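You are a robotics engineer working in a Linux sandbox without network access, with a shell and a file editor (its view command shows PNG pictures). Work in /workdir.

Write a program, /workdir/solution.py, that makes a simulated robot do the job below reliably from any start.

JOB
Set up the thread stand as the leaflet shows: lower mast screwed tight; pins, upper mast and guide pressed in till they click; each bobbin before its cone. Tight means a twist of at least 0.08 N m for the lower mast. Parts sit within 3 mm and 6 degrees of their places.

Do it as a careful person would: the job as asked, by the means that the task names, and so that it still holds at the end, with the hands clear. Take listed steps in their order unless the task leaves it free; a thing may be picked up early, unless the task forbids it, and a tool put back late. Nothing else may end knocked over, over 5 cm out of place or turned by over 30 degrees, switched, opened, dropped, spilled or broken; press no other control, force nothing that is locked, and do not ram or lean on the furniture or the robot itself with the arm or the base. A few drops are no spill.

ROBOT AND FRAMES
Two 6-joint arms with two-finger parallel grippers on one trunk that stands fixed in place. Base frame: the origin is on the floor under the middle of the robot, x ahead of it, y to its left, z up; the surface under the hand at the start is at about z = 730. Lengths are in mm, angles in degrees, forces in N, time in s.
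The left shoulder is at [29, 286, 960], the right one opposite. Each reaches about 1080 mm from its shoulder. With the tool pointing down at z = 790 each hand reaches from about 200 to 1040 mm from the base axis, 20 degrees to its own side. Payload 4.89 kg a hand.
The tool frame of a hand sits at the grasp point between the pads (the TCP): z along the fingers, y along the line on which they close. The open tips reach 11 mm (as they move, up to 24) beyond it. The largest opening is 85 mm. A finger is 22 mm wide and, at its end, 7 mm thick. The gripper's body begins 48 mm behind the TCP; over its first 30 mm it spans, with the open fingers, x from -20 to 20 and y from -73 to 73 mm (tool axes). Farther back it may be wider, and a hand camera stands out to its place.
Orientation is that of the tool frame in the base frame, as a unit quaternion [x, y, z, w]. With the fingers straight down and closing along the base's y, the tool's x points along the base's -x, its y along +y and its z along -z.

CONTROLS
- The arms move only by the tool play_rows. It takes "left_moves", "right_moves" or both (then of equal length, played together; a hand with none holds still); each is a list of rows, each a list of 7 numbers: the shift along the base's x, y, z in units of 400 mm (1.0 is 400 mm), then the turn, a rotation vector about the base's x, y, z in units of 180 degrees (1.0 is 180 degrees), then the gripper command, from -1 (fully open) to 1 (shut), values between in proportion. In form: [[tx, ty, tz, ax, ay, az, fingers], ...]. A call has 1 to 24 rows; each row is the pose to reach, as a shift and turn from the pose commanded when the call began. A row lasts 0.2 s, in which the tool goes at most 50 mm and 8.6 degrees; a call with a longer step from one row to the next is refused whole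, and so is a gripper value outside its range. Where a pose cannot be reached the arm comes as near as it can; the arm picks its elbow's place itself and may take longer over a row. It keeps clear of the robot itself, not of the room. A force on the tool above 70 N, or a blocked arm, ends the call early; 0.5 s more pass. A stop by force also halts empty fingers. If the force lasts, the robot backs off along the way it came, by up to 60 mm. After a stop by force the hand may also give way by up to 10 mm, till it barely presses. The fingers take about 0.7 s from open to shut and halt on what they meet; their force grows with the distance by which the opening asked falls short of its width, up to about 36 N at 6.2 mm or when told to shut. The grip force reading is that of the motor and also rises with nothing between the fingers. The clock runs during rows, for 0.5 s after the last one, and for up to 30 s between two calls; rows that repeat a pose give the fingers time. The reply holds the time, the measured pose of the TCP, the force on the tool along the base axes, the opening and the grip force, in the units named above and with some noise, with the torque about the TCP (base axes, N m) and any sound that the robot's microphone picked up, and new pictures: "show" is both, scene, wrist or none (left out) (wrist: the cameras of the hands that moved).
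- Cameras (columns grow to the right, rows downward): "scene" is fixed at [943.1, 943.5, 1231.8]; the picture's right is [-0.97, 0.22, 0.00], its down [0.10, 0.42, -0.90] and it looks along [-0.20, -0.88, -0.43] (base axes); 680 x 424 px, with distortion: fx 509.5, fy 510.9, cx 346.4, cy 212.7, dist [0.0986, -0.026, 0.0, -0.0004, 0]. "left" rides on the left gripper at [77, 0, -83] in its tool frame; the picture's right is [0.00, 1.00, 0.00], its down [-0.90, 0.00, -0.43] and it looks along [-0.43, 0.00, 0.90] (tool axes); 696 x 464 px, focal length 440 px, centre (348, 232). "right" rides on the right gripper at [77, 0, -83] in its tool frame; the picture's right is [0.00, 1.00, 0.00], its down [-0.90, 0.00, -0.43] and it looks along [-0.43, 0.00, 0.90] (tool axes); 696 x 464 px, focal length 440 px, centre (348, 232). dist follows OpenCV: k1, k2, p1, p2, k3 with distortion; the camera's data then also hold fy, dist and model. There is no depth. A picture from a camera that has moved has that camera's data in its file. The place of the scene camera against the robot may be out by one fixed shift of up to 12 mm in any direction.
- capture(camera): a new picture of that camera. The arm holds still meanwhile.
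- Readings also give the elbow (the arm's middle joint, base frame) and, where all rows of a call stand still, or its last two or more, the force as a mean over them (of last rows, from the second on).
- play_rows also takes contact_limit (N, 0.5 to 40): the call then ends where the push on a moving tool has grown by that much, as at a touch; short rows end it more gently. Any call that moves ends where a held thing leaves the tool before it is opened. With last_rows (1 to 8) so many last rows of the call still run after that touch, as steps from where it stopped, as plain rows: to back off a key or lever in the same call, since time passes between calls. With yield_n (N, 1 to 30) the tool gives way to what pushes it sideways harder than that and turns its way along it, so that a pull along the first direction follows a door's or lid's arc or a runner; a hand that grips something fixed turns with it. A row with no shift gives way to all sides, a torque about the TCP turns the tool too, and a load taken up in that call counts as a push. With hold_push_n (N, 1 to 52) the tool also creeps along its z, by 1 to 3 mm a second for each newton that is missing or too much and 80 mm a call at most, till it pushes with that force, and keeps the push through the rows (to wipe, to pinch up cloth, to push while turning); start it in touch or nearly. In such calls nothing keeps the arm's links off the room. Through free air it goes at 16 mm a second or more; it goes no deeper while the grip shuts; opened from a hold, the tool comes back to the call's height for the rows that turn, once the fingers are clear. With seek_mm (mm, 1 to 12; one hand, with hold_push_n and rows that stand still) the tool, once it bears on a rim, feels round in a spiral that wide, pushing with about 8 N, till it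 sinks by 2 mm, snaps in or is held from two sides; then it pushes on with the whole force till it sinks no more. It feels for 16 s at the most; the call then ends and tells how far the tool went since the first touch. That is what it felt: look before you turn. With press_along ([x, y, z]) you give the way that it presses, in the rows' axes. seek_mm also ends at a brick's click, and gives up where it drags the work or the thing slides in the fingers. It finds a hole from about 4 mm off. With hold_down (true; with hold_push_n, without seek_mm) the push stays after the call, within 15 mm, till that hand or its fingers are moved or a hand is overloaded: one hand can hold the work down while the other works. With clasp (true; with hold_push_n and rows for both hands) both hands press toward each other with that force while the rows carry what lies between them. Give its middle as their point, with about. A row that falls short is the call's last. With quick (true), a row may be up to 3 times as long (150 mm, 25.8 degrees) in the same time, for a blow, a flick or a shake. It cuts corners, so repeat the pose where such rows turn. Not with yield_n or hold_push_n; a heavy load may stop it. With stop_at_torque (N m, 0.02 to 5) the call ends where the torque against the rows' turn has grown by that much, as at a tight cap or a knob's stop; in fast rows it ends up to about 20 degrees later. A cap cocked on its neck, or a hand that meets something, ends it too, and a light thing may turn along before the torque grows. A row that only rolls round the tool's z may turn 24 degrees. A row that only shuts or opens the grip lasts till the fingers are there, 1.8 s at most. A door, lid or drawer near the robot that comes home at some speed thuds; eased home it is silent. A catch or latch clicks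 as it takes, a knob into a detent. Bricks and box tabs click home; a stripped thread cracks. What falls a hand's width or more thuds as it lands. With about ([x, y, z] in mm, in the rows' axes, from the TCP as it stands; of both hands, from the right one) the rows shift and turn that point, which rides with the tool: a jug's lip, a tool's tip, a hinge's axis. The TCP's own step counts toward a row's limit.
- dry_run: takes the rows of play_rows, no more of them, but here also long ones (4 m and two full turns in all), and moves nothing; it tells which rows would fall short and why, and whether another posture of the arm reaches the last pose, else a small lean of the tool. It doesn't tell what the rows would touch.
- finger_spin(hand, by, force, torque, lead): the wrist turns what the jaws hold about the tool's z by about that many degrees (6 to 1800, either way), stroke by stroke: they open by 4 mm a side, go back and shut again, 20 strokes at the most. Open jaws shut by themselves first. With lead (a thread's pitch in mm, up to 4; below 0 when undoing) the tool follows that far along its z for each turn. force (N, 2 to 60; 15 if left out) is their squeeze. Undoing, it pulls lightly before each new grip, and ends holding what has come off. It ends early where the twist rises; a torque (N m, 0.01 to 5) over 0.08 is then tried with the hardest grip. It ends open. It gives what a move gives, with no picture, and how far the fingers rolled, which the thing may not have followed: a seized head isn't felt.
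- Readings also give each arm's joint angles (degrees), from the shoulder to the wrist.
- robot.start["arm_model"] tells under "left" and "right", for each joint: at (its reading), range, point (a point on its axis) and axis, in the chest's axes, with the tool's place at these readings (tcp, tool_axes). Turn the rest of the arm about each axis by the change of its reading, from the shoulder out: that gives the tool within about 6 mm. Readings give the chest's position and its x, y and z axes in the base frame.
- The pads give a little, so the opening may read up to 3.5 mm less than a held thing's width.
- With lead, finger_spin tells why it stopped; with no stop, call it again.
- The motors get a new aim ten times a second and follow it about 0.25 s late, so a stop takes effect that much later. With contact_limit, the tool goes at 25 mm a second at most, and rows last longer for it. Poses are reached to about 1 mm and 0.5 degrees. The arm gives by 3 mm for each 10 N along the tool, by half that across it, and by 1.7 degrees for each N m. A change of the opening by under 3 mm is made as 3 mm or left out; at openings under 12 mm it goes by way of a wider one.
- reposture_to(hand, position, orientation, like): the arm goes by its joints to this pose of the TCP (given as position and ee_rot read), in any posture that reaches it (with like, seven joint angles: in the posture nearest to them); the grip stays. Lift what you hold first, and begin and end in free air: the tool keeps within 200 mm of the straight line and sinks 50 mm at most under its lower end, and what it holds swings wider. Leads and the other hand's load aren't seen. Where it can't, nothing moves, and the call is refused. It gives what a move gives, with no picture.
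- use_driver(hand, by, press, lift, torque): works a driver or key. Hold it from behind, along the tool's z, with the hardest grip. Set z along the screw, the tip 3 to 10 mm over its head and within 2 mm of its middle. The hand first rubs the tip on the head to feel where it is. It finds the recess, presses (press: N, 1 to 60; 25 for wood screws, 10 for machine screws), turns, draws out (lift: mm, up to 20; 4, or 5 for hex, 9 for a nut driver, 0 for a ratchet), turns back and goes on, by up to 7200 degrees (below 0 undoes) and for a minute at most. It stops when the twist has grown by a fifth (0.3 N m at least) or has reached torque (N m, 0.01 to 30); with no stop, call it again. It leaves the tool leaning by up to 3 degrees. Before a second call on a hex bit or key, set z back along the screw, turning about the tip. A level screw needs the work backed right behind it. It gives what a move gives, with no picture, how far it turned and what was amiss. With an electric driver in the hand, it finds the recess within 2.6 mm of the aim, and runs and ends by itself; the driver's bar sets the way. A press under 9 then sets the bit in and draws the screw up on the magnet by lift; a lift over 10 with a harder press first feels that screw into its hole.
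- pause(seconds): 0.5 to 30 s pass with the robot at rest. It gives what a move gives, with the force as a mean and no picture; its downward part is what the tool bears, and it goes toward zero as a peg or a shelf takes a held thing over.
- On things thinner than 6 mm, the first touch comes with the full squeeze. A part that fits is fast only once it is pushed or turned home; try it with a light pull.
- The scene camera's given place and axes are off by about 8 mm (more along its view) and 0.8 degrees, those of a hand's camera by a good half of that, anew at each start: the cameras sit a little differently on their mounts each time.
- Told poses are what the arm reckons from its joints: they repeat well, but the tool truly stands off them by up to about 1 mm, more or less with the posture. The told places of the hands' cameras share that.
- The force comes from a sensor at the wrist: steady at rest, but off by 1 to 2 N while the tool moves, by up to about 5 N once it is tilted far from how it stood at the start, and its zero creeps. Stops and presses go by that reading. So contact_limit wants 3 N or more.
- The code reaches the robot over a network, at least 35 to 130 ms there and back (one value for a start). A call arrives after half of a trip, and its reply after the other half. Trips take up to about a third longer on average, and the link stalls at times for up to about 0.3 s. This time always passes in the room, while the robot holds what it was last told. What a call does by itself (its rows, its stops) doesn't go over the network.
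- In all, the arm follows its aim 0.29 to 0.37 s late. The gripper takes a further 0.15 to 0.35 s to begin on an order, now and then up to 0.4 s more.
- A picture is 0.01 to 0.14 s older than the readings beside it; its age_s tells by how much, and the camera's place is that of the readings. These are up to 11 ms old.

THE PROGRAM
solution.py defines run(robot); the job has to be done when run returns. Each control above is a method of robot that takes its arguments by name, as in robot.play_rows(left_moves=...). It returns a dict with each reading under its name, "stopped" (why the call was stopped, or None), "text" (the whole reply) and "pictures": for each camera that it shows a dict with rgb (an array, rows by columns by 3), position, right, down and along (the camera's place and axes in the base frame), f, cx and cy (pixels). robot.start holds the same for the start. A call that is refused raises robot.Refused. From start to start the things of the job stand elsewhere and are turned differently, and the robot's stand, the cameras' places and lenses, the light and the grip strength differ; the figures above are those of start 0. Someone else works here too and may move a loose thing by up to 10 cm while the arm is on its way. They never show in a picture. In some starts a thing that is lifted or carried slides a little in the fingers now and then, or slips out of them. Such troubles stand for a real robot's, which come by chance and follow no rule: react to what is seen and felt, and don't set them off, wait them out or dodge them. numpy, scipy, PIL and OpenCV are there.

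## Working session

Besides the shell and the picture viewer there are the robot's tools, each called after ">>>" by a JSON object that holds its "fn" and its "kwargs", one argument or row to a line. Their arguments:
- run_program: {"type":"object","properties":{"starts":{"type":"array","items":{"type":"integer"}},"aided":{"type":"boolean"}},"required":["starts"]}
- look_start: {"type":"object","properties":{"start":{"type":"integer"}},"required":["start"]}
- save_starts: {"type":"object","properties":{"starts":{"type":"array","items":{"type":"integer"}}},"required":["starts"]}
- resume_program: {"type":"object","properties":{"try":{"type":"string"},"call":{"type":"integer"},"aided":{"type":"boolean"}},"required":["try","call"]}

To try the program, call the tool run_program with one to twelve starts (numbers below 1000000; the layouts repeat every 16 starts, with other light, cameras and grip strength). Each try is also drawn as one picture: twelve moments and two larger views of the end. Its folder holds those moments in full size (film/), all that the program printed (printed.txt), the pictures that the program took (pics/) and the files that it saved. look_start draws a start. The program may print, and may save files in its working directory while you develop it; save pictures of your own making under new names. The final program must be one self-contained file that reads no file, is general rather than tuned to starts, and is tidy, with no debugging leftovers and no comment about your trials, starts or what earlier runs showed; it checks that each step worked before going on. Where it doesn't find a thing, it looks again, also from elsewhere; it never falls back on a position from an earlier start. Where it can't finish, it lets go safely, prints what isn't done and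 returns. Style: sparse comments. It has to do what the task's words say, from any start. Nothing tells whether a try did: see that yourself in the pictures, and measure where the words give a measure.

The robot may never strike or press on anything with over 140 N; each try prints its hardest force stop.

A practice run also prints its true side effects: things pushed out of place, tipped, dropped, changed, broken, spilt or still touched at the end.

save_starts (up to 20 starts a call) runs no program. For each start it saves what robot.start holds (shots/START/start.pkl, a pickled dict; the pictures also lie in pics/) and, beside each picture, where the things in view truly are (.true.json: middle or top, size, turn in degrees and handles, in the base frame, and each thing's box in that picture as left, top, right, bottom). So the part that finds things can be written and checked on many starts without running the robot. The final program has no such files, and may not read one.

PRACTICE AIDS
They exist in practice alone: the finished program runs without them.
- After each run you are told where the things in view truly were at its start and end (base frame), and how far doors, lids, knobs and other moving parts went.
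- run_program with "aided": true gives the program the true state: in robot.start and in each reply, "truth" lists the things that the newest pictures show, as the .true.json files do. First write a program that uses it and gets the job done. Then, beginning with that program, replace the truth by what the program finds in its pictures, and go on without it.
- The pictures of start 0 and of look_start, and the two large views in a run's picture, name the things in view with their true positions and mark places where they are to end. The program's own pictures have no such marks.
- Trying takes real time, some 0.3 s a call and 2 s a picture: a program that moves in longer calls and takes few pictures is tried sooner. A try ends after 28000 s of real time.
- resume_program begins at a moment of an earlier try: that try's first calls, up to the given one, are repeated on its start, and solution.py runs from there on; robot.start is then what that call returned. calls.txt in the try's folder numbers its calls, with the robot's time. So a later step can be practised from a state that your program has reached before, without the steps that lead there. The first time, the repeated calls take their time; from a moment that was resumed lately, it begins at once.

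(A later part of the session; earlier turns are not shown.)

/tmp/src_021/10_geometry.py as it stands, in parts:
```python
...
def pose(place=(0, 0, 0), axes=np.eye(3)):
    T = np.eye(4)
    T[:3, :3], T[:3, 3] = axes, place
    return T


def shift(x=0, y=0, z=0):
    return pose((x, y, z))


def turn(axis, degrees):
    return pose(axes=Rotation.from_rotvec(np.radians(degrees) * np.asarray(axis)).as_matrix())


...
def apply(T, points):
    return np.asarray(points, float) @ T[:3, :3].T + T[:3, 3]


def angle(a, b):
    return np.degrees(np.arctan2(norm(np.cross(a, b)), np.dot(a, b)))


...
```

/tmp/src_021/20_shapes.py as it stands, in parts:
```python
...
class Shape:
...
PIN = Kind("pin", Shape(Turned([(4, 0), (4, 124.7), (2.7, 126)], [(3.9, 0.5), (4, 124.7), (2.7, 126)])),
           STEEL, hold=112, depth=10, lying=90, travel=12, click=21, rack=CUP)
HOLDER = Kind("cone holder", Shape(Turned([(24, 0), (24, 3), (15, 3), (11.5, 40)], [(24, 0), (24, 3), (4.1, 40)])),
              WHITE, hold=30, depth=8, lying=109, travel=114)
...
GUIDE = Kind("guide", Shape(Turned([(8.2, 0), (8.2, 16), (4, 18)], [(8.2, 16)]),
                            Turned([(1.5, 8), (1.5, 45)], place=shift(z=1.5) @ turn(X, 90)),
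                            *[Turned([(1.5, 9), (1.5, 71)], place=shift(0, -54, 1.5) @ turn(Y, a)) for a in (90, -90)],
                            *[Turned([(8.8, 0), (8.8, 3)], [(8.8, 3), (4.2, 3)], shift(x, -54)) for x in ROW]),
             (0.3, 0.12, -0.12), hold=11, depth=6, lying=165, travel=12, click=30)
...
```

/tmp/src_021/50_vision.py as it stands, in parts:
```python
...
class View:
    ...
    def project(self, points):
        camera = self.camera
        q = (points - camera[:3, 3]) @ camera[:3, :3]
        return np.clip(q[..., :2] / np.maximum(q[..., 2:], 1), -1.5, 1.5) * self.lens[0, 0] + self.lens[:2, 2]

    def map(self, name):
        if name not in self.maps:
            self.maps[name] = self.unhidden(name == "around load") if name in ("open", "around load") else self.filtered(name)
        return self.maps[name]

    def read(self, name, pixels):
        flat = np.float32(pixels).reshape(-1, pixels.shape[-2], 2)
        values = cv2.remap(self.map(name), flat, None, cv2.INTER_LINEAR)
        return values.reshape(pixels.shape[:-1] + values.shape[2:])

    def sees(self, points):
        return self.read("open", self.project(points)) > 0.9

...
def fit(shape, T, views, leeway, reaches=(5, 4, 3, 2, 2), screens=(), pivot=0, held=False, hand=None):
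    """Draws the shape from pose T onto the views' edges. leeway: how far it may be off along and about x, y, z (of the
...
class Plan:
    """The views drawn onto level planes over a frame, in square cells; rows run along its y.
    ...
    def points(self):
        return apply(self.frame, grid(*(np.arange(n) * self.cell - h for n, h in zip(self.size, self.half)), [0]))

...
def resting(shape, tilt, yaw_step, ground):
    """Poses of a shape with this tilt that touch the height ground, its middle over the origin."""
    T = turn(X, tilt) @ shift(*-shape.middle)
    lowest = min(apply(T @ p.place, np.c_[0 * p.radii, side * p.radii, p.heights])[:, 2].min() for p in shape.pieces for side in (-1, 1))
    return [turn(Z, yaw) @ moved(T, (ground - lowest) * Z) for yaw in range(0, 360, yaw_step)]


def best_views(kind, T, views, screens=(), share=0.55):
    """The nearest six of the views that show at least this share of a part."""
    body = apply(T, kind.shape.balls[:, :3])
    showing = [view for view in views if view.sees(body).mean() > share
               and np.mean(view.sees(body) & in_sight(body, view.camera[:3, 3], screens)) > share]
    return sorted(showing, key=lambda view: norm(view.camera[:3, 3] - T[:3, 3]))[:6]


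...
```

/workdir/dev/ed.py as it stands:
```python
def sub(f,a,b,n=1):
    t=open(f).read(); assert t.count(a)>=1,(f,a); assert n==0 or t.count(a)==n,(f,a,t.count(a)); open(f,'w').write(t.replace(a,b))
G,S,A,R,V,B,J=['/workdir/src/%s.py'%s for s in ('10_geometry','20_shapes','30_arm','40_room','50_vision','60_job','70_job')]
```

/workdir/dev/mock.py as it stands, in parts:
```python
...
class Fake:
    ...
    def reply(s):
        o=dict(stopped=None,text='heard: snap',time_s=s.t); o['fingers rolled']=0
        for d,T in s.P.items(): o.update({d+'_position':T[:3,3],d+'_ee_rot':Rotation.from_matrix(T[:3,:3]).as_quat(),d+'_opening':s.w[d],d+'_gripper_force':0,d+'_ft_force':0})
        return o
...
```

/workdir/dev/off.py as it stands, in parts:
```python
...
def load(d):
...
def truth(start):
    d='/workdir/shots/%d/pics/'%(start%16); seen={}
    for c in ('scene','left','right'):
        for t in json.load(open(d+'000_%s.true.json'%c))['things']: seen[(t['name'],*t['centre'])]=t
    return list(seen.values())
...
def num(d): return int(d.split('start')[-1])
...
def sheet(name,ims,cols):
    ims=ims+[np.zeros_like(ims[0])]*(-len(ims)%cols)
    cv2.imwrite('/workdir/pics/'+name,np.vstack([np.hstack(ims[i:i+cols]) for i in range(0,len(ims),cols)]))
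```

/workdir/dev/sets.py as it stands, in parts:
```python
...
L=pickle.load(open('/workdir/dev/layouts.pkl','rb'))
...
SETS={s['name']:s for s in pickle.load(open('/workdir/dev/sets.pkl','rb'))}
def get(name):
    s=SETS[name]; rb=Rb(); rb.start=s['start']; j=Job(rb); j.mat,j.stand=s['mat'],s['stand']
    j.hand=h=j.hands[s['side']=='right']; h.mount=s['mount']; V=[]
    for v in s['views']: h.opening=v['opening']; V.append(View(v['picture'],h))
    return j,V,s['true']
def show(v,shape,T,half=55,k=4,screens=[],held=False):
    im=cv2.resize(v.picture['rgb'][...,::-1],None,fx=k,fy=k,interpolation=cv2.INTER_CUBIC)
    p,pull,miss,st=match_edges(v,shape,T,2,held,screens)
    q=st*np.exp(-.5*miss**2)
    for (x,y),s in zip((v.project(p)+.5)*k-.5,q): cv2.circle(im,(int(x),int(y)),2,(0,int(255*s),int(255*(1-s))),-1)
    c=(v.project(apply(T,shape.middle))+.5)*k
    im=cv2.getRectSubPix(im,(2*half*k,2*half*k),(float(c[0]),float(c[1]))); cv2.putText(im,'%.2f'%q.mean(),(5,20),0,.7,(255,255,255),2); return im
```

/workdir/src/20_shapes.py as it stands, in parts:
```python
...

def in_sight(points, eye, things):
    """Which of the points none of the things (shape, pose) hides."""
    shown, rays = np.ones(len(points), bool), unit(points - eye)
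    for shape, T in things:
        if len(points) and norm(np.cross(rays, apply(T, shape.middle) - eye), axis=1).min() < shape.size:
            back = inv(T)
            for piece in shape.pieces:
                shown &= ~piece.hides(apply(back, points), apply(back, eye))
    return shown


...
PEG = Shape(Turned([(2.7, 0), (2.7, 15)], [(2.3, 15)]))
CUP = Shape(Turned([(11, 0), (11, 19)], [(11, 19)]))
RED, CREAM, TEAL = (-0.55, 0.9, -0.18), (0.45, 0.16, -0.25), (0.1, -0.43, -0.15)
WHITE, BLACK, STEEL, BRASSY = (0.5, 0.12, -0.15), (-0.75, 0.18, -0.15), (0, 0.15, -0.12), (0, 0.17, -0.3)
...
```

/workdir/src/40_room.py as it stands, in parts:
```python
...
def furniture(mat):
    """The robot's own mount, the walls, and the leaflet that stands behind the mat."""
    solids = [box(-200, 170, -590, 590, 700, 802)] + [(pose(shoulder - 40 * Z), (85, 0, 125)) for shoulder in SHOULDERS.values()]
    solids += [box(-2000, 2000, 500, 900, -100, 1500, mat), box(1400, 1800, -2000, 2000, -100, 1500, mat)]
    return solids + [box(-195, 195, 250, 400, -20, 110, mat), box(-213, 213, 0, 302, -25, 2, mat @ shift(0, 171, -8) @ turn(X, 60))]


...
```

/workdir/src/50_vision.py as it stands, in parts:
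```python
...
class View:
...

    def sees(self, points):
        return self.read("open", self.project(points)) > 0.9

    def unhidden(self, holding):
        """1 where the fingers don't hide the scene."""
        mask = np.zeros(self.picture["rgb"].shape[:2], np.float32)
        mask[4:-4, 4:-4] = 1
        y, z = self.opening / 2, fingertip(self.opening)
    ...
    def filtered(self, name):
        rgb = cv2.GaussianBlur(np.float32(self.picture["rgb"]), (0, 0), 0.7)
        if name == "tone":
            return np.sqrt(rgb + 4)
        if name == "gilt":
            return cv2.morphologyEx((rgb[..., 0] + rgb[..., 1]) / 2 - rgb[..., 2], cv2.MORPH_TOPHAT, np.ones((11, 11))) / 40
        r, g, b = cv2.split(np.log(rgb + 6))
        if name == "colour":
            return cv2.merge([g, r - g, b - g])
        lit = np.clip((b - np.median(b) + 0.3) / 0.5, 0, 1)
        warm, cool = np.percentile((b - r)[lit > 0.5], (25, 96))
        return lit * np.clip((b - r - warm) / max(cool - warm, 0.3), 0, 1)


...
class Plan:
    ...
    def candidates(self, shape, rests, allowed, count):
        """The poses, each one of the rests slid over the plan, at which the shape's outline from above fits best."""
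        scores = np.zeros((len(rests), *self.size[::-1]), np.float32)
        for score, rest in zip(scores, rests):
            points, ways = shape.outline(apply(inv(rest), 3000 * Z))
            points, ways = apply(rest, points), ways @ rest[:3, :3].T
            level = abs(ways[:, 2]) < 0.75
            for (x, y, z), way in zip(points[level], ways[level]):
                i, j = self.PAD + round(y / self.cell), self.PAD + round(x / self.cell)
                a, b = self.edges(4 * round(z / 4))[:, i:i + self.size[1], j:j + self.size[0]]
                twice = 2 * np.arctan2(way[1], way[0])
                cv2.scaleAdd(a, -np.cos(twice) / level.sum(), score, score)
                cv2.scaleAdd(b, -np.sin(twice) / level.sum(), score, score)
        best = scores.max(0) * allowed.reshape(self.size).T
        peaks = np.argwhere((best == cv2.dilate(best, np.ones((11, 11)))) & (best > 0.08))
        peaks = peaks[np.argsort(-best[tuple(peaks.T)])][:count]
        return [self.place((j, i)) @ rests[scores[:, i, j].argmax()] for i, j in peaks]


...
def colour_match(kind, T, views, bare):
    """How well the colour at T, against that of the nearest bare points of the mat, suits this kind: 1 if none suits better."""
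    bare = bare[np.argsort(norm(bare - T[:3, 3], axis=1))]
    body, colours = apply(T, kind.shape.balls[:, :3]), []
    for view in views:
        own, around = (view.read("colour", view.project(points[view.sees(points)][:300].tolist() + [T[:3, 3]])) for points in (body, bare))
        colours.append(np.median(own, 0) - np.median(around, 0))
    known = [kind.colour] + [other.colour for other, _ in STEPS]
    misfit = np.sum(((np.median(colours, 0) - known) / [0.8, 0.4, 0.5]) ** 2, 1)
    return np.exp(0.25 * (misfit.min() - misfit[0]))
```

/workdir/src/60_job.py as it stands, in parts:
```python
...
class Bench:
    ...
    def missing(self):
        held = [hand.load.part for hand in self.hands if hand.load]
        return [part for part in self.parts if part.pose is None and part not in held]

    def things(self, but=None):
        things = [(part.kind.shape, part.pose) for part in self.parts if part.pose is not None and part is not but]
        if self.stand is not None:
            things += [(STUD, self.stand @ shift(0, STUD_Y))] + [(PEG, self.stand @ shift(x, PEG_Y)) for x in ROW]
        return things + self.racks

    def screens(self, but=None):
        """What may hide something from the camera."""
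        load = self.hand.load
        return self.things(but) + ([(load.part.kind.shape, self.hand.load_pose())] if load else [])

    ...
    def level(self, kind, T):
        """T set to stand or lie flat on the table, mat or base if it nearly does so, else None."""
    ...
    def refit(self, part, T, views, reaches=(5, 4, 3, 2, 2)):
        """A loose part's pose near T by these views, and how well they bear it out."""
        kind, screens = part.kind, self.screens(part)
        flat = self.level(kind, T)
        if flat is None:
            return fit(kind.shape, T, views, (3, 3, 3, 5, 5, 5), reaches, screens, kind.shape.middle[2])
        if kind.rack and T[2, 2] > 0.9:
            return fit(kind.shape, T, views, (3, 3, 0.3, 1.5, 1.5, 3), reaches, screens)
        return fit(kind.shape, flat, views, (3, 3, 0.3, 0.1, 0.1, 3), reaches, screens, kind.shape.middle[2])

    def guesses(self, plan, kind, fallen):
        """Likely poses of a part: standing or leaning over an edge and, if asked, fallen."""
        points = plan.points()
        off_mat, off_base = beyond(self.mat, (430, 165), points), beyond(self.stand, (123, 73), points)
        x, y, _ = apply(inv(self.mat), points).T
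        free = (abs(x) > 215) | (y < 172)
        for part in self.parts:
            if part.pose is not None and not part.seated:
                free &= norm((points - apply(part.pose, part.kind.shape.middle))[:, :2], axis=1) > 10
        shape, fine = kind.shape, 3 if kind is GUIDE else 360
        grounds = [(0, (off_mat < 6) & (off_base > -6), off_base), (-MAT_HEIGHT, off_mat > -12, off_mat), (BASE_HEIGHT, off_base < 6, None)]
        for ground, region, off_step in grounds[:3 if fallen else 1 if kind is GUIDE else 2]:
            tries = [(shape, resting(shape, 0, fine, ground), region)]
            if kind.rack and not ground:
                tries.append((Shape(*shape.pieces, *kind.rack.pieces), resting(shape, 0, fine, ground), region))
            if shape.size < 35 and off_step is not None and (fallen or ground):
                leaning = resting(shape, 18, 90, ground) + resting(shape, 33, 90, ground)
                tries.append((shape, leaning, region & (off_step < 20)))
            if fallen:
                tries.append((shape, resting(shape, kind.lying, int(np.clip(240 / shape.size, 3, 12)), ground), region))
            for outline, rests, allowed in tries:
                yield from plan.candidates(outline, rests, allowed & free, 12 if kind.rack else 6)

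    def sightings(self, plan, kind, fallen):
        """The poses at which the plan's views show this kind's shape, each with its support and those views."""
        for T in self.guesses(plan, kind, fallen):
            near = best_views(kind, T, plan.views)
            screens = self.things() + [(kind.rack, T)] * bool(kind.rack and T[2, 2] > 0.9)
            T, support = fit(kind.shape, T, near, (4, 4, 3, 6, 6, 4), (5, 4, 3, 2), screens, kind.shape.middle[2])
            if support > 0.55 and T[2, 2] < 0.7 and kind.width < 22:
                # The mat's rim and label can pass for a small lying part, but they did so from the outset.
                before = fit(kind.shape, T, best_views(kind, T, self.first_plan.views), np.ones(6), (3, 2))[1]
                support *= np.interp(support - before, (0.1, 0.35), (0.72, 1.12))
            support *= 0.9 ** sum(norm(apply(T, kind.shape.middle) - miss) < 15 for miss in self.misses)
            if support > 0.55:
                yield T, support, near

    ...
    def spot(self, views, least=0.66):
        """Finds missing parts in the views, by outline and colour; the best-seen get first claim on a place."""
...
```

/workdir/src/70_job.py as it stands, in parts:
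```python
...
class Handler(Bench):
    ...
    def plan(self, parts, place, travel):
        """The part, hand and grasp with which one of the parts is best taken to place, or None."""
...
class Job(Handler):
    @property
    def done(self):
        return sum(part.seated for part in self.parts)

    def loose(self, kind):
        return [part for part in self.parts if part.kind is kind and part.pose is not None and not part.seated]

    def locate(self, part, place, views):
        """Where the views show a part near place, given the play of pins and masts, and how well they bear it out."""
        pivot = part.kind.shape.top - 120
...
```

View /workdir/pics/a.png

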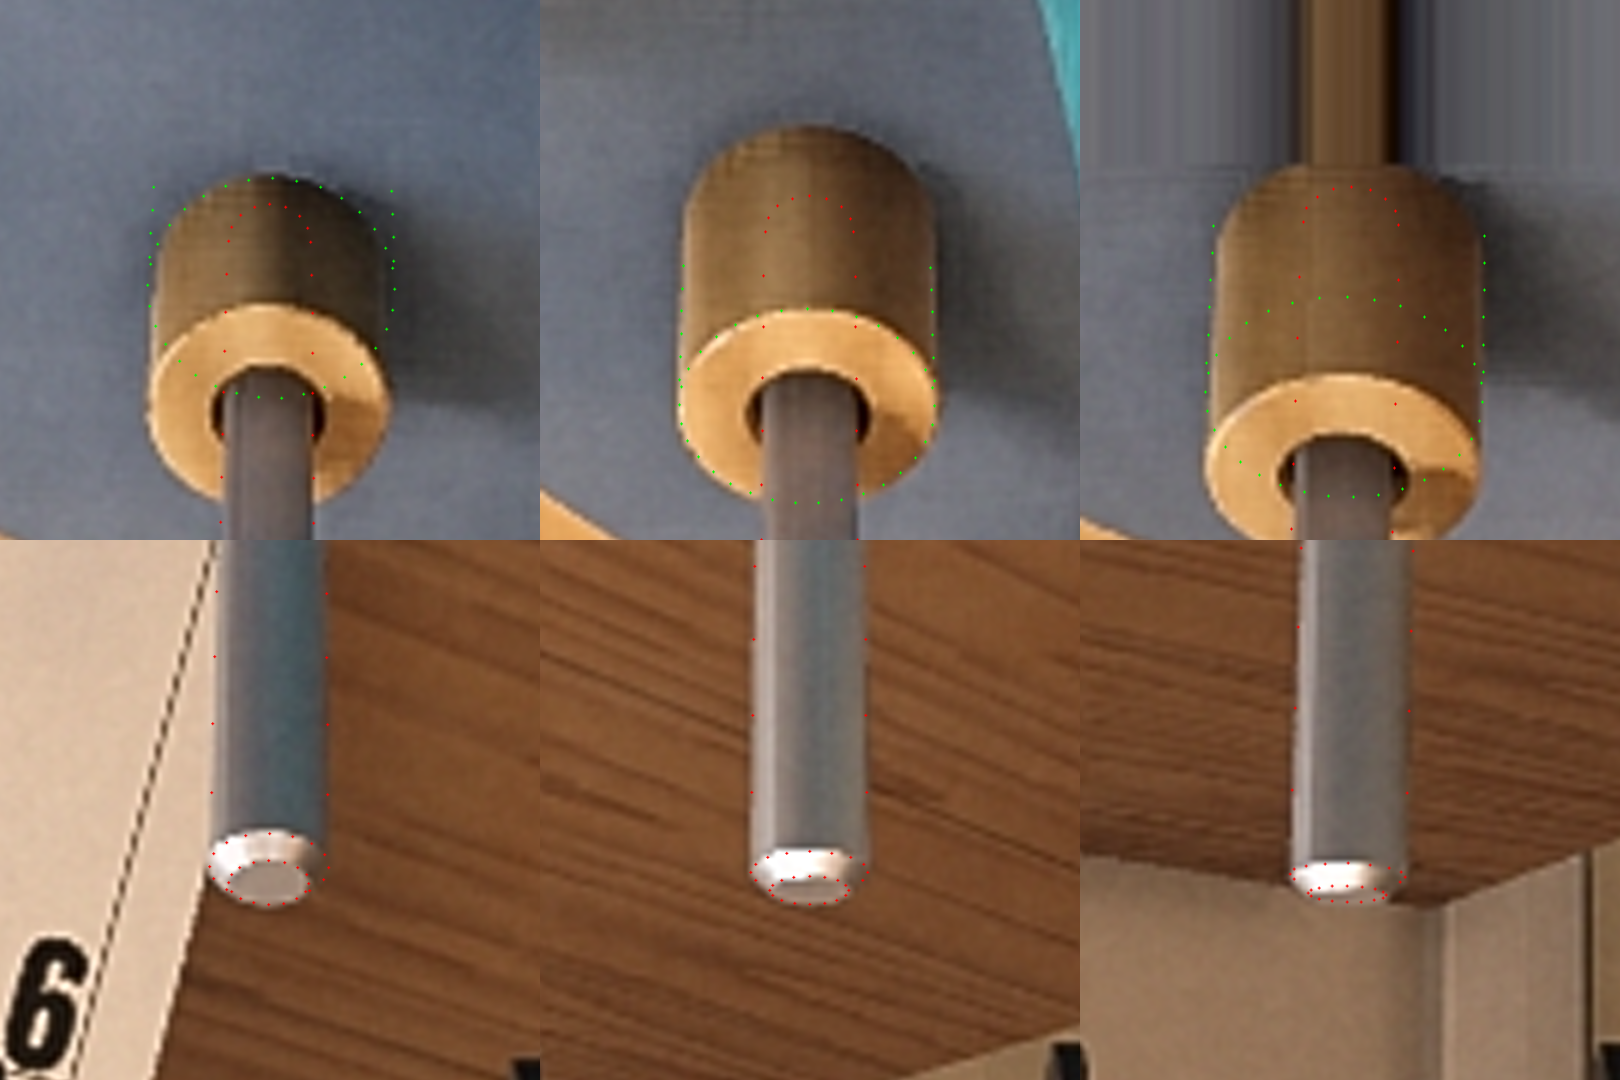

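```bash
cd /workdir && cat dev/ed.py dev/det.py && cat > /tmp/e.py <<'E'
exec(open('/workdir/dev/ed.py').read())
sub(S,'''    @property
    def width(self):''','''    def __post_init__(self):
        self.stored = Shape(*self.shape.pieces, *self.rack.pieces) if self.rack else self.shape

    @property
    def width(self):''')
sub(S,"[(11, 19)]))","[(11, 0), (11, 19)]))")
sub(B,'''        kind, screens = part.kind, self.screens(part)
        flat = self.level(kind, T)
        if flat is None:
            return fit(kind.shape, T, views, (3, 3, 3, 5, 5, 5), reaches, screens, kind.shape.middle[2])
        if kind.rack and T[2, 2] > 0.9:
            return fit(kind.shape, T, views, (3, 3, 0.3, 1.5, 1.5, 3), reaches, screens)
        return fit(kind.shape, flat, views, (3, 3, 0.3, 0.1, 0.1, 3), reaches, screens, kind.shape.middle[2])
''','''        kind, screens = part.kind, self.screens(part)
        flat = self.level(kind, T)
        if flat is None:
            return fit(kind.shape, T, views, (3, 3, 3, 5, 5, 5), reaches, screens, kind.shape.middle[2])
        screens = [(shape, S) for shape, S in screens if shape is not kind.rack or norm(S[:3, 3] - T[:3, 3]) > 10]
        shape = kind.stored if T[2, 2] > 0.9 else kind.shape
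        return fit(shape, flat, views, (3, 3, 0.3, 0.1, 0.1, 3), reaches, screens, kind.shape.middle[2])
''')
sub(B,'''            tries = [(shape, resting(shape, 0, fine, ground), region)]
            if kind.rack and not ground:
                tries.append((Shape(*shape.pieces, *kind.rack.pieces), resting(shape, 0, fine, ground), region))
''','''            tries = [(kind.stored, resting(shape, 0, fine, ground), region)]
''')
sub(B,'''            screens = self.things() + [(kind.rack, T)] * bool(kind.rack and T[2, 2] > 0.9)
            T, support = fit(kind.shape, T, near, (4, 4, 3, 6, 6, 4), (5, 4, 3, 2), screens, kind.shape.middle[2])
''','''            shape = kind.stored if T[2, 2] > 0.9 else kind.shape
            T, support = fit(shape, T, near, (4, 4, 3, 6, 6, 4), (5, 4, 3, 2), self.things(), kind.shape.middle[2])
''')
E
cp -r src /tmp/src_026; python3 /tmp/e.py; cat dev/sets.py | head -40
```

```text
def sub(f,a,b,n=1):
    t=open(f).read(); assert t.count(a)>=1,(f,a); assert n==0 or t.count(a)==n,(f,a,t.count(a)); open(f,'w').write(t.replace(a,b))
G,S,A,R,V,B,J=['/workdir/src/%s.py'%s for s in ('10_geometry','20_shapes','30_arm','40_room','50_vision','60_job','70_job')]
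"""initial detection on all datasets: det.py k n"""
exec(open('/workdir/dev/sets.py').read())
k,n=map(int,sys.argv[1:3])
for name in list(SETS)[k::n]:
    j,V,true=get(name); 
    j.hand.reply['time_s']=0
    if true is None: j.first_plan=Plan(get('018_start56')[1],j.mat@shift(0,45),(500,270),2); j.hand.reply['time_s']=100
    t=time.time(); print(name); j.spot(V)
    err=[]
    if true:
        for p in j.parts:
            if p.pose is not None:
                d=min(norm(p.pose[:2,3]-T[:2,3]) for q,T in zip(j.parts,true) if q.kind is p.kind)
                if d>4: err.append((p.kind.name,round(d)))
    print('   %.0fs'%(time.time()-t),[p.kind.name for p in j.missing()],err,flush=True)
"""survey datasets with true poses: SETS -> (name, job, views, true poses)"""
exec(open('/workdir/dev/off.py').read())
L=pickle.load(open('/workdir/dev/layouts.pkl','rb'))
def _make():
    out=[]
    for d in RECS[:-2]+['/workdir/runs/'+x for x in ('011_start0','015_start1','016_start13','017_start49','018_start54','018_start56')]:
        j,V,r=load(d); V=V[:14]; j.hand=V[0].hand
        if 'states' in r and r['states']: j.stand,j.mat=r['states'][0]['stand'],r['states'][0]['mat']
        else:
            if V[0].rec.get('stand') is not None and '010' not in d: j.stand=r['views'][14]['stand']
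            recal(j,V); j.mat=fit(MAT_EDGES,j.mat,V,(15,15,.01,.01,.01,3),(24,16,12,8,5,3))[0]
        l=L[num(d)%16]; M=j.stand@inv(l['stand'])
        out.append(dict(name=os.path.basename(d),views=[dict(picture=v.picture,opening=v.opening) for v in V],side=j.hand.side,mount=j.hand.mount,mat=j.mat,stand=j.stand,true=[M@T for T in l['parts']],start=r['start']))
    j,V,r=load('/workdir/runs/019_start56')
    for nm,W in (('019a',V[5:13]),('019b',V[5:21])):
        out.append(dict(name=nm,views=[dict(picture=v.picture,opening=v.opening) for v in W],side='left',mount=j.hands[0].mount,mat=j.mat,stand=j.stand,true=None,start=r['start']))
    pickle.dump(out,open('/workdir/dev/sets.pkl','wb'))
if not os.path.exists('/workdir/dev/sets.pkl'): _make()
SETS={s['name']:s for s in pickle.load(open('/workdir/dev/sets.pkl','rb'))}
def get(name):
    s=SETS[name]; rb=Rb(); rb.start=s['start']; j=Job(rb); j.mat,j.stand=s['mat'],s['stand']
    j.hand=h=j.hands[s['side']=='right']; h.mount=s['mount']; V=[]
    for v in s['views']: h.opening=v['opening']; V.append(View(v['picture'],h))
    return j,V,s['true']
def show(v,shape,T,half=55,k=4,screens=[],held=False):
    im=cv2.resize(v.picture['rgb'][...,::-1],None,fx=k,fy=k,interpolation=cv2.INTER_CUBIC)
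    p,pull,miss,st=match_edges(v,shape,T,2,held,screens)
    q=st*np.exp(-.5*miss**2)
    for (x,y),s in zip((v.project(p)+.5)*k-.5,q): cv2.circle(im,(int(x),int(y)),2,(0,int(255*s),int(255*(1-s))),-1)
    c=(v.project(apply(T,shape.middle))+.5)*k
    im=cv2.getRectSubPix(im,(2*half*k,2*half*k),(float(c[0]),float(c[1]))); cv2.putText(im,'%.2f'%q.mean(),(5,20),0,.7,(255,255,255),2); return im
```

```bash
cd /workdir && cat > /tmp/add.py <<'E'
exec(open('/workdir/dev/sets.py').read())
out=list(SETS.values())
for d in ['021_start20','021_start29','021_start31','026_start64','026_start66','026_start69','026_start72','026_start74']:
    if d in SETS: continue
    j,V,r=load('/workdir/runs/'+d); V=V[:14]; j.hand=V[0].hand
    j.stand,j.mat=r['states'][0]['stand'],r['states'][0]['mat']
    l=L[num(d)%16]; M=j.stand@inv(l['stand'])
    out.append(dict(name=d,views=[dict(picture=v.picture,opening=v.opening) for v in V],side=j.hand.side,mount=j.hand.mount,mat=j.mat,stand=j.stand,true=[M@T for T in l['parts']],start=r['start']))
pickle.dump(out,open('/workdir/dev/sets.pkl','wb'))
E
python3 /tmp/add.py; cat > dev/det.py <<'E'
"""initial detection on all datasets: det.py k n"""
exec(open('/workdir/dev/sets.py').read())
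import resource
k,n=map(int,sys.argv[1:3])
for name in list(SETS)[k::n]:
    j,V,true=get(name); 
    j.hand.reply['time_s']=0
    if true is None: j.first_plan=Plan(get('018_start56')[1],j.mat@shift(0,45),(500,270),2); j.hand.reply['time_s']=100
    t=time.time(); print(name); j.spot(V)
    err=[];rods=[]
    if true:
        for p in j.parts:
            if p.pose is not None:
                d=min(norm(p.pose[:2,3]-T[:2,3]) for q,T in zip(j.parts,true) if q.kind is p.kind)
                if d>2.5: err.append((p.kind.name,round(d,1)))
                if p.kind.rack: rods.append((round(d,1),round(angle(p.pose[:3,2],Z),1)))
    print('   %.0fs'%(time.time()-t),[p.kind.name for p in j.missing()],err,rods,flush=True)
E
(python3 dev/det.py 0 2 > /tmp/d0.txt 2>&1 &) ; timeout 560 python3 dev/det.py 1 2 > /tmp/d1.txt 2>&1; sleep 15; cat /tmp/d0.txt /tmp/d1.txt | sed 's/np.float64//g'
```

```text
010_start32
  spot cone holder 0.71 [ 106. -148.   16.] 0
   19s [] [('pin', (7.9))] [((0.3), (0.0)), ((7.9), (0.0)), ((0.3), (0.0)), ((0.3), (0.1)), ((0.3), (0.0))]
010_start35
   14s [] [] [((0.1), (0.0)), ((0.4), (0.1)), ((0.3), (0.1)), ((0.4), (0.1)), ((0.0), (0.1))]
010_start38
   15s [] [('pin', (8.5))] [((0.2), (0.0)), ((0.9), (0.1)), ((8.5), (0.0)), ((2.0), (0.0)), ((0.1), (0.0))]
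010_start42
  spot cap 0.72 [ 117. -175.    7.] 31
   19s [] [] [((0.2), (0.0)), ((1.2), (0.0)), ((0.7), (0.0)), ((0.6), (0.1)), ((0.6), (0.0))]
010_start44
   19s [] [] [((0.1), (0.0)), ((0.1), (0.0)), ((1.4), (0.0)), ((0.6), (0.0)), ((0.2), (0.0))]
015_start1
  spot cream cone 0.68 [ -43. -158.   58.] 0
   23s [] [] [((0.2), (0.0)), ((1.4), (0.0)), ((0.7), (0.0)), ((1.1), (0.0)), ((0.5), (0.0))]
017_start49
   16s [] [('pin', (3.0))] [((0.2), (0.0)), ((1.4), (0.1)), ((3.0), (1.6)), ((1.4), (0.0)), ((0.6), (0.0))]
018_start56
   11s [] [] [((0.1), (0.0)), ((0.4), (0.0)), ((1.1), (0.0)), ((0.7), (0.0)), ((0.4), (0.0))]
019b
  spot red bobbin 0.91 [-240.  -30.    6.] 0
  spot guide 0.9 [311. -93.   6.] 0
  spot cap 0.89 [-150.  -60.   11.] 0
  spot lower mast 0.87 [-91.  90.  23.] 0
  spot teal bobbin 0.86 [-13. 116.   6.] 0
  spot cap 0.86 [ 175. -110.   14.] 12
  spot cone holder 0.86 [214.  24.  17.] 0
  spot cone holder 0.85 [-367.  -65.   17.] 0
  spot teal cone 0.85 [-184.   47.   58.] 0
  spot pin 0.79 [-303.  114.   70.] 0
  spot cone holder 0.78 [152. -89.  17.] 0
  spot cream cone 0.77 [-379.   38.   58.] 0
  spot cream bobbin 0.92 [156. 142.  10.] 90
  spot cap 0.85 [ 33. -31.  27.] 0
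  spot pin 0.8 [174.  42.   4.] 90
  spot upper mast 0.79 [-32.  93.   6.] 91
   39s ['pin', 'red cone'] [] []
021_start29
   17s [] [('teal cone', (6.3))] [((0.1), (0.0)), ((0.6), (0.0)), ((0.6), (0.0)), ((0.2), (0.0)), ((0.2), (0.0))]
010_start34
   10s [] [] [((0.0), (0.0)), ((0.5), (0.1)), ((0.6), (0.1)), ((1.1), (0.0)), ((0.3), (0.0))]
010_start37
   9s [] [] [((0.2), (0.0)), ((1.2), (0.0)), ((0.5), (0.0)), ((0.2), (0.1)), ((0.1), (0.0))]
010_start40
   13s [] [] [((0.2), (0.0)), ((0.2), (0.1)), ((1.6), (0.1)), ((1.1), (0.1)), ((0.5), (0.0))]
010_start43
   15s [] [] [((0.1), (0.0)), ((1.0), (0.0)), ((0.4), (0.1)), ((0.8), (0.0)), ((0.2), (0.0))]
011_start0
   9s [] [('pin', (7.6))] [((0.4), (0.1)), ((0.1), (0.0)), ((7.6), (0.0)), ((0.3), (0.0)), ((0.6), (0.0))]
016_start13
   16s [] [('teal cone', (6.5))] [((0.1), (0.0)), ((0.5), (0.0)), ((0.4), (0.1)), ((0.2), (0.0)), ((0.1), (0.0))]
018_start54
   21s [] [('pin', (2.5)), ('pin', (9.0))] [((0.7), (0.0)), ((0.4), (0.0)), ((2.5), (0.0)), ((9.0), (0.0)), ((1.0), (0.0))]
019a
  spot teal bobbin 0.93 [-13. 116.   6.] 0
  spot red bobbin 0.92 [-240.  -30.    6.] 0
  spot guide 0.9 [311. -93.   6.] 0
  spot lower mast 0.89 [-91.  90.  23.] 0
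  spot cap 0.89 [-150.  -60.   11.] 0
  spot cone holder 0.87 [-368.  -65.   17.] 0
  spot cone holder 0.86 [214.  24.  17.] 0
  spot teal cone 0.84 [-184.   47.   58.] 0
  spot cap 0.84 [ 175. -110.   14.] 12
  spot pin 0.82 [-303.  114.   71.] 0
  spot cream cone 0.82 [-379.   38.   58.] 0
  spot cone holder 0.8 [152. -89.  17.] 0
  spot cream bobbin 0.84 [157. 142.  10.] 90
  spot cap 0.83 [ 33. -32.  27.] 0
  spot pin 0.75 [174.  42.   4.] 90
  spot upper mast 0.71 [-32.  91.   6.] 91
   28s ['pin', 'red cone'] [] []
021_start20
   13s [] [('red cone', (5.0)), ('cap', (6.6)), ('guide', (78.4))] [((0.2), (0.0)), ((0.5), (0.2)), ((1.5), (0.0)), ((1.5), (0.0)), ((0.6), (0.0))]
021_start31
   21s ['cone holder'] [('guide', (107.4))] [((0.4), (0.0)), ((1.0), (0.0)), ((0.9), (0.0)), ((1.3), (0.0)), ((0.1), (0.0))]
026_start66
   11s [] [] [((0.3), (0.0)), ((0.4), (0.1)), ((1.0), (1.5)), ((0.8), (0.0)), ((0.7), (0.0))]
026_start72
   21s [] [] [((0.3), (0.0)), ((1.5), (0.0)), ((0.5), (0.1)), ((1.1), (0.1)), ((0.6), (0.0))]
```

```bash
cd /workdir && cat dev/mklay.py | head -40; sleep 30; tail -12 /tmp/d0.txt | sed 's/np.float64//g'
```

```text
exec(open('/workdir/dev/off.py').read())
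L={}
for d in RECS[:-2]:
    j,V,r=load(d); j.hand=V[0].hand; recal(j,V); j.mat=fit(MAT_EDGES,j.mat,V,(15,15,.01,.01,.01,3),(24,16,12,8,5,3))[0]
    j.spot(V); print(d,[p.kind.name for p in j.missing()])
    L[num(d)%16]=dict(mat=j.mat,stand=j.stand,parts=[p.pose for p in j.parts],racks=[(s is CUP,T) for s,T in j.racks])
for d in ('015_start1','016_start13'):
    L[num(d)]=pickle.load(open('runs/'+d+'/rec.pkl','rb'))['states'][0]; L[num(d)]['parts']=[T for T,_ in L[num(d)]['parts']]
names={'lower mast':'lower','pin':'spool pin','cone holder':'cone holder','cap':'spool cap','upper mast':'upper','guide':'guide'}
for s in range(16):
    if s in L: continue
    T=truth(s); b=[t for t in T if 'base' in t['name']][0]
    ref=L[0 if b['yaw']<-100 else 1]; stand=moved(ref['stand'],np.r_[b['centre'][:2],754.3]-ref['stand'][:3,3]); M=stand@inv(ref['stand'])
    parts=[]; 
    for (kind,_),R in zip(STEPS,ref['parts']):
        key=names.get(kind.name) or kind.name.replace(' cone',' thread cone').replace(' bobbin',' wound bobbin')
        t=next((t for t in T if key in t['name']),None)
        if t: T.remove(t)
        if t is None or kind.rack or kind is GUIDE: parts.append(M@R); t is None and not kind.rack and print(s,'no',kind.name)
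        else: parts.append(shift(*t['centre'][:2],(739 if t['foot_top_z'][0]>733 else 730.5)-.7))
    L[s]=dict(mat=M@ref['mat'],stand=stand,parts=parts,racks=[(c,M@R) for c,R in ref['racks']])
pickle.dump(L,open('/workdir/dev/layouts.pkl','wb'))
  spot cap 0.85 [ 33. -31.  27.] 0
  spot pin 0.8 [174.  42.   4.] 90
  spot upper mast 0.79 [-32.  93.   6.] 91
   39s ['pin', 'red cone'] [] []
021_start29
   17s [] [('teal cone', (6.3))] [((0.1), (0.0)), ((0.6), (0.0)), ((0.6), (0.0)), ((0.2), (0.0)), ((0.2), (0.0))]
026_start64
   13s [] [('pin', (7.5))] [((0.7), (0.0)), ((0.3), (0.1)), ((0.3), (0.1)), ((7.5), (0.1)), ((1.0), (0.0))]
026_start69
   9s [] [] [((0.2), (0.0)), ((0.4), (0.1)), ((0.6), (0.1)), ((0.3), (0.1)), ((0.4), (0.0))]
026_start74
   10s [] [] [((0.5), (0.0)), ((0.1), (0.1)), ((0.5), (0.1)), ((0.6), (0.1)), ((0.9), (0.1))]
```

```bash
cd /workdir && cat > /tmp/a.py <<'E'
exec(open('/workdir/dev/sets.py').read())
for name in ('010_start32','010_start38','018_start54','017_start49','026_start66','021_start31','021_start20'):
    j,V,true=get(name); j.hand.reply['time_s']=0; j.spot(V); print(name,[p.kind.name for p in j.missing()])
    tr=truth(num(name))
    for p in j.parts:
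        if p.pose is not None:
            key={'pin':'spool pin','cap':'spool cap'}.get(p.kind.name) or p.kind.name.replace(' cone',' thread cone').replace(' bobbin',' wound bobbin')
            c=apply(p.pose,p.kind.shape.top/2*Z)
            d=[np.array(t['centre'])-c for t in tr if key in t['name']]
            if d:
                d=min(d,key=norm)
                if norm(d)>2.5 or p.kind is PIN: print('   ',p.kind.name,d.round(1),round(angle(p.pose[:3,2],Z),1))
E
python3 /tmp/a.py
```

```text
  spot cone holder 0.71 [ 106. -148.   16.] 0
010_start32 []
    pin [ 0.4 -0.5  0.4] 0.0
    pin [ 0.4 -0.6  0.3] 0.0
    pin [ 0.2 -0.9  0.3] 0.1
    cream cone [ 0.2 -0.2 -3.5] 0.1
010_start38 []
    pin [-0.5  0.2  0.3] 0.1
    pin [-0.5  0.1  0.4] 0.0
    pin [-0.5  0.3  0.4] 0.0
018_start54 []
    pin [-1.  -1.7  1.6] 0.0
    pin [-1.  -1.4  1.3] 0.0
    pin [-1.5 -1.4  1.5] 0.0
    cap [-2.2 -0.4  1.2] 0.0
    red bobbin [-1.8 -0.8  1.8] 0.0
    cream bobbin [-1.2 -1.   2. ] 0.0
    teal bobbin [-1.5 -0.9  2. ] 0.0
017_start49 []
    pin [ 0.3 -0.9 -0.2] 0.1
    pin [-0.  -0.4 -5. ] 1.6
    pin [-0.1 -0.5 -0.4] 0.0
026_start66 []
    pin [-0.4 -0.   0.2] 0.1
    pin [-0.4  0.6 -4.3] 1.5
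    pin [-0.6  0.3 -0. ] 0.0
021_start31 ['cone holder']
    pin [ 1.   0.6 -0.7] 0.0
    pin [ 0.9  0.4 -0.7] 0.0
    pin [ 1.2  0.8 -0.6] 0.0
021_start20 []
    pin [ 0.4  1.1 -1.2] 0.2
    pin [0.2 0.1 0.4] 0.0
    pin [0.5 0.2 0.5] 0.0
    red cone [ 3.3 -4.2 -0.5] 0.0
```

```bash
cd /workdir && cat > /tmp/a.py <<'E'
exec(open('/workdir/dev/sets.py').read())
ims=[]
for name,key in (('021_start20','red cone'),('010_start32','cream cone'),('021_start31',None)):
    j,V,true=get(name); j.hand.reply['time_s']=0; j.spot(V)
    if key:
        p=next(p for p in j.parts if p.kind.name==key); T=p.pose; kind=p.kind
    else:
        kind=HOLDER; T=max((T for q,T in zip(j.parts,true) if q.kind is HOLDER),key=lambda T:min(norm(q.pose[:3,3]-T[:3,3]) for q in j.parts if q.kind is HOLDER and q.pose is not None))
    print(name,apply(inv(j.mat),T[:3,3]))
    near=best_views(kind,T,V)
    ims+=[show(v,kind.shape,T,half=55,k=3) for v in (near*6)[:6]]
sheet('a.png',ims,6)
E
python3 /tmp/a.py
```

```text
021_start20 [279.63 249.59  -8.45]
  spot cone holder 0.71 [ 106. -148.   16.] 0
010_start32 [-280.39 -115.74    3.69]
021_start31 [-266.91  250.08   -8.84]
```

View /workdir/pics/a.png

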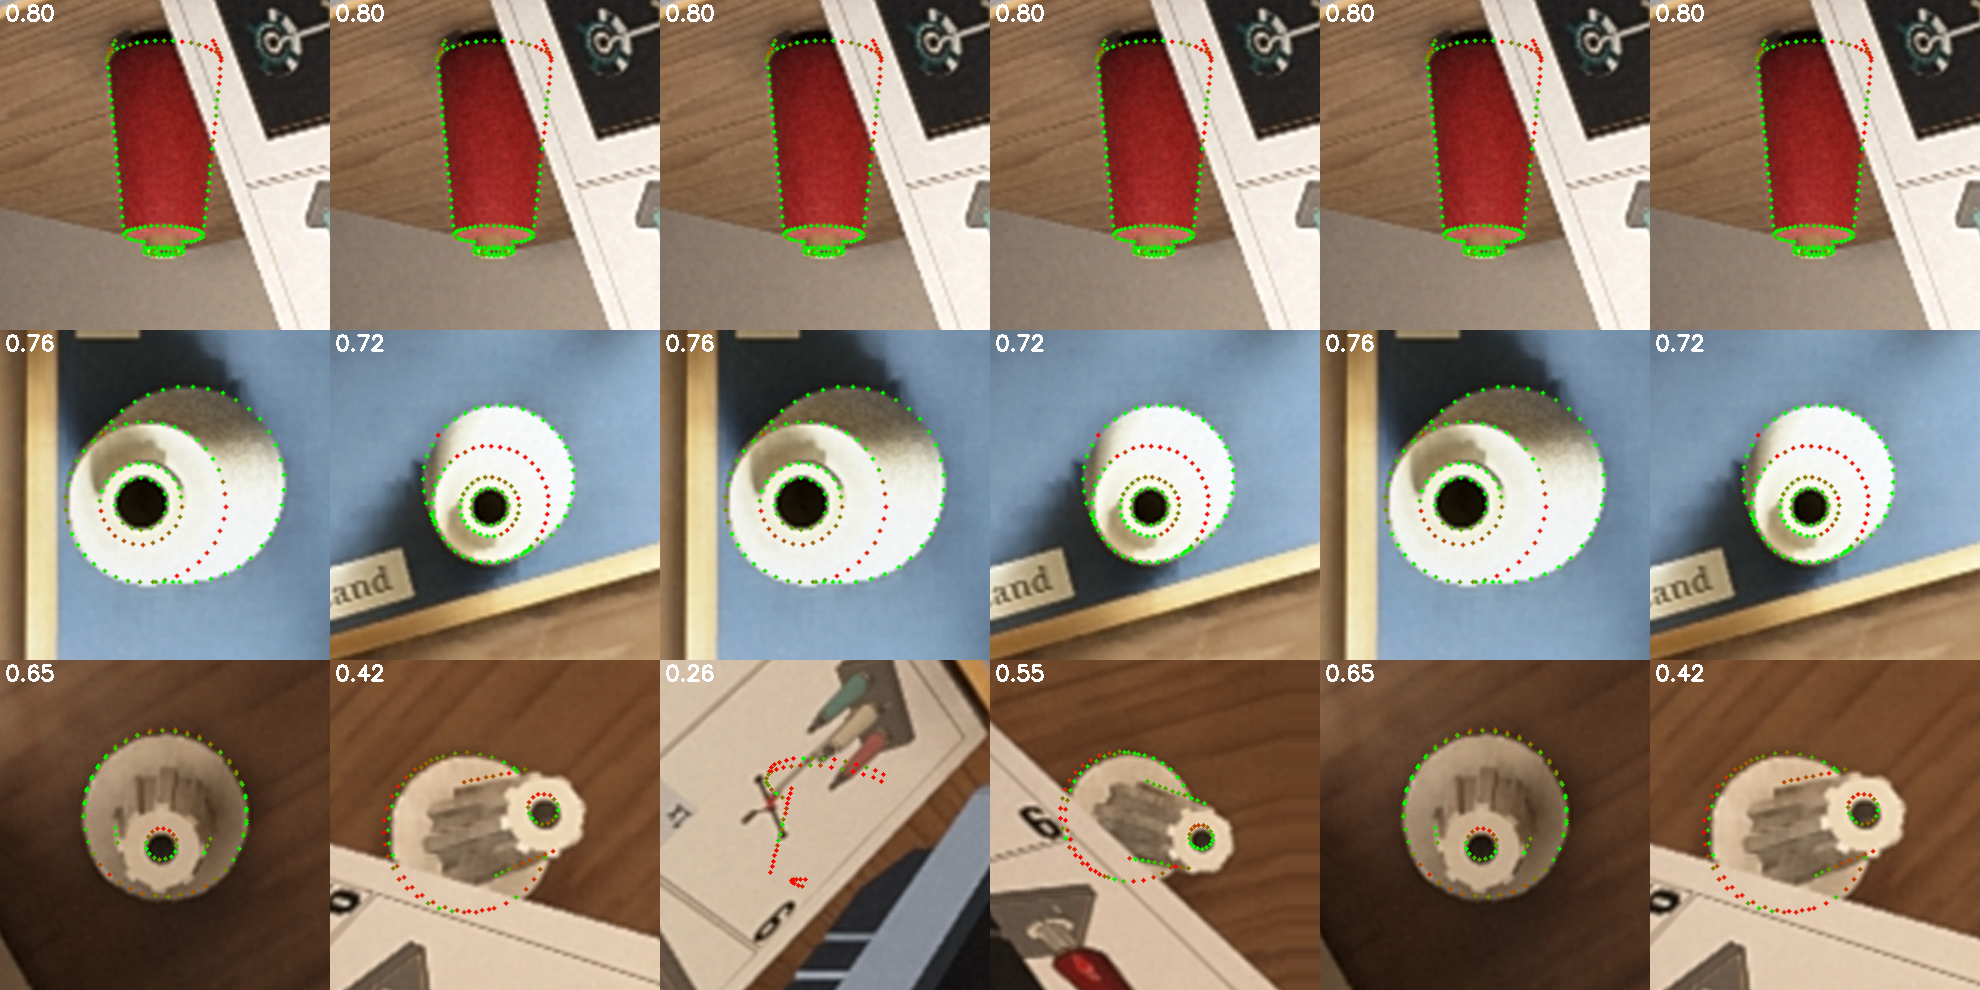

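```bash
cd /workdir && cat > /tmp/e.py <<'E'
exec(open('/workdir/dev/ed.py').read())
sub(V,'''        r, g, b = cv2.split(np.log(rgb + 6))
        if name == "colour":
            return cv2.merge([g, r - g, b - g])
''','''        r, _, b = cv2.split(np.log(rgb + 6))
''')
sub(V,'''    def sees(self, points):
        return self.read("open", self.project(points)) > 0.9
''','''    def sees(self, points):
        return self.read("open", self.project(points)) > 0.9

    def colour(self, points):
        r, g, b = np.log(self.read("tone", self.project(points)) ** 2 + 2).T
        return np.median([g, r - g, b - g], 1)
''')
sub(V,'''        own, around = (view.read("colour", view.project(points[view.sees(points)][:300].tolist() + [T[:3, 3]])) for points in (body, bare))
        colours.append(np.median(own, 0) - np.median(around, 0))
''','''        own, around = (view.colour(np.vstack([points[view.sees(points)][:300], T[:3, 3]])) for points in (body, bare))
        colours.append(own - around)
''')
sub(V,'''        scores = np.zeros((len(rests), *self.size[::-1]), np.float32)
        for score, rest in zip(scores, rests):
''','''        best, which = np.zeros(self.size[::-1], np.float32), np.zeros(self.size[::-1], int)
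        for k, rest in enumerate(rests):
            score = np.zeros_like(best)
''')
sub(V,'''        best = scores.max(0) * allowed.reshape(self.size).T
''','''            which[score > best], best = k, np.maximum(score, best)
        best *= allowed.reshape(self.size).T
''')
sub(V,"rests[scores[:, i, j].argmax()]","rests[which[i, j]]")
# the leaflet as a screen
sub(S,'''def in_sight(points, eye, things):''','''class Sheet:
    """A thin upright or leaning sheet, from its foot's middle along y, as something that only hides."""

    def __init__(self, half_width, length):
        self.half = np.array([half_width, length / 2])
        self.pieces, self.middle, self.size = [self], length / 2 * Y, norm(self.half)

    def hides(self, points, eye):
        crossing = points + (eye - points) * (points[:, 2:] / (points[:, 2:] - eye[2] + 1e-9))
        return (points[:, 2] * eye[2] < 0) & np.all(abs(crossing - self.middle)[:, :2] < self.half, 1)


def in_sight(points, eye, things):''')
sub(S,'''RED, CREAM, TEAL =''','''LEAFLET, LEAFLET_PLACE = Sheet(213, 302), shift(0, 171, -8) @ turn(X, 60)
RED, CREAM, TEAL =''')
sub(R,"mat @ shift(0, 171, -8) @ turn(X, 60))]","mat @ LEAFLET_PLACE)]")
sub(B,'''        return self.things(but) + ([(load''','''        return self.things(but) + [(LEAFLET, self.mat @ LEAFLET_PLACE)] + ([(load''')
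sub(B,'''            near = best_views(kind, T, plan.views)
            shape = kind.stored if T[2, 2] > 0.9 else kind.shape
            T, support = fit(shape, T, near, (4, 4, 3, 6, 6, 4), (5, 4, 3, 2), self.things(), kind.shape.middle[2])
''','''            screens = self.screens()
            near = best_views(kind, T, plan.views, screens)
            shape = kind.stored if T[2, 2] > 0.9 else kind.shape
            flat = fit(shape, T, near, (4, 4, 0.3, 0.1, 0.1, 4), (5, 4, 3, 2), screens) if T[2, 2] > 0.99 else (T, 0)
            T, support = fit(shape, T, near, (4, 4, 3, 6, 6, 4), (5, 4, 3, 2), screens, kind.shape.middle[2])
            if flat[1] > support - 0.04:
                T, support = flat
''')
E
python3 /tmp/e.py; cat > /tmp/t.py <<'E'
exec(open('/workdir/dev/sets.py').read())
"""detection against the true places"""
k,n=map(int,sys.argv[1:3])
for name in list(SETS)[k::n]:
    j,V,true=get(name); j.hand.reply['time_s']=0
    if true is None: j.first_plan=Plan(get('018_start56')[1],j.mat@shift(0,45),(500,270),2); j.hand.reply['time_s']=100
    t=time.time(); j.spot(V); out=[]
    if true:
        tr=truth(num(name)); b=[t for t in tr if 'base' in t['name']][0]; off=np.r_[b['centre'][:2],754.7]-j.stand[:3,3]
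        for p in j.parts:
            if p.pose is not None:
                key={'pin':'spool pin','cap':'spool cap','lower mast':'lower','upper mast':'upper'}.get(p.kind.name) or p.kind.name.replace(' cone',' thread cone').replace(' bobbin',' wound bobbin')
                c=apply(p.pose,p.kind.shape.top/2*Z)+off
                d=[np.array(t['centre'])-c for t in tr if key in t['name']]
                if d and p.kind is not GUIDE:
                    d=min(d,key=norm)
                    if norm(d)>2.2: out.append('%s %s %.0f'%(p.kind.name,d.round(1),angle(p.pose[:3,2],Z)))
    print(name,'%.0fs'%(time.time()-t),[p.kind.name for p in j.missing()],out,flush=True)
import resource; print(resource.getrusage(0).ru_maxrss/1024)
E
cp /tmp/t.py dev/det.py; (python3 dev/det.py 0 2 > /tmp/d0.txt 2>&1 &) ; timeout 560 python3 dev/det.py 1 2 > /tmp/d1.txt 2>&1; sleep 45; cat /tmp/d0.txt /tmp/d1.txt
```

```text
  spot cone holder 0.71 [ 106. -148.   16.] 0
010_start32 23s [] []
010_start35 20s [] []
010_start38 21s [] []
  spot cap 0.72 [ 117. -175.    7.] 31
010_start42 33s [] []
010_start44 25s [] []
  spot pin 0.72 [-306.  113.   70.] 0
  spot cream cone 0.68 [ -43. -158.   58.] 0
015_start1 26s [] []
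017_start49 26s [] ['pin [-0.7  0.5 -4.5] 2']
018_start56 12s [] []
  spot red bobbin 0.91 [-240.  -30.    6.] 0
  spot guide 0.9 [311. -93.   6.] 0
  spot cap 0.88 [-150.  -60.   11.] 0
  spot lower mast 0.86 [-91.  90.  23.] 0
  spot cap 0.86 [ 175. -110.   14.] 12
  spot teal bobbin 0.86 [-13. 116.   6.] 0
  spot cone holder 0.85 [-367.  -65.   17.] 0
  spot cone holder 0.85 [214.  24.  17.] 0
  spot teal cone 0.84 [-184.   47.   58.] 0
  spot pin 0.79 [-303.  114.   70.] 0
  spot cone holder 0.78 [152. -89.  17.] 0
  spot cream cone 0.77 [-379.   38.   58.] 0
  spot cream bobbin 0.92 [156. 142.  10.] 90
  spot cap 0.85 [ 33. -31.  27.] 0
  spot pin 0.8 [174.  42.   4.] 90
  spot upper mast 0.79 [-32.  93.   6.] 91
019b 42s ['pin', 'red cone'] []
021_start29 18s [] []
026_start64 15s [] []
026_start69 11s [] []
026_start74 10s [] []
802.84765625
010_start34 13s [] []
010_start37 18s [] []
010_start40 21s [] []
010_start43 20s [] []
011_start0 17s [] []
016_start13 23s [] []
  spot pin 0.71 [-307.  114.   71.] 0
018_start54 25s [] []
  spot teal bobbin 0.93 [-13. 116.   6.] 0
  spot red bobbin 0.93 [-240.  -30.    6.] 0
  spot guide 0.9 [311. -93.   6.] 0
  spot lower mast 0.89 [-91.  90.  23.] 0
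  spot cap 0.87 [-150.  -60.   11.] 0
  spot cone holder 0.87 [-368.  -65.   17.] 0
  spot cone holder 0.85 [214.  24.  17.] 0
  spot cap 0.84 [ 175. -110.   14.] 12
  spot teal cone 0.84 [-184.   47.   58.] 0
  spot pin 0.81 [-303.  114.   71.] 0
  spot cone holder 0.8 [152. -89.  17.] 0
  spot cream cone 0.79 [-379.   38.   58.] 0
  spot cream bobbin 0.84 [157. 142.  10.] 90
  spot cap 0.83 [ 33. -32.  27.] 0
  spot pin 0.75 [174.  42.   4.] 90
  spot upper mast 0.71 [-32.  91.   6.] 91
019a 32s ['pin', 'red cone'] []
021_start20 16s [] ['red cone [ 2.7 -3.8 -0.7] 0']
  spot pin 0.7 [-303.  116.   70.] 0
021_start31 26s [] []
026_start66 13s [] ['pin [-0.6  0.7 -3.8] 1']
  spot cream bobbin 0.72 [97. 81.  5.] 0
026_start72 23s [] []
765.12890625
```

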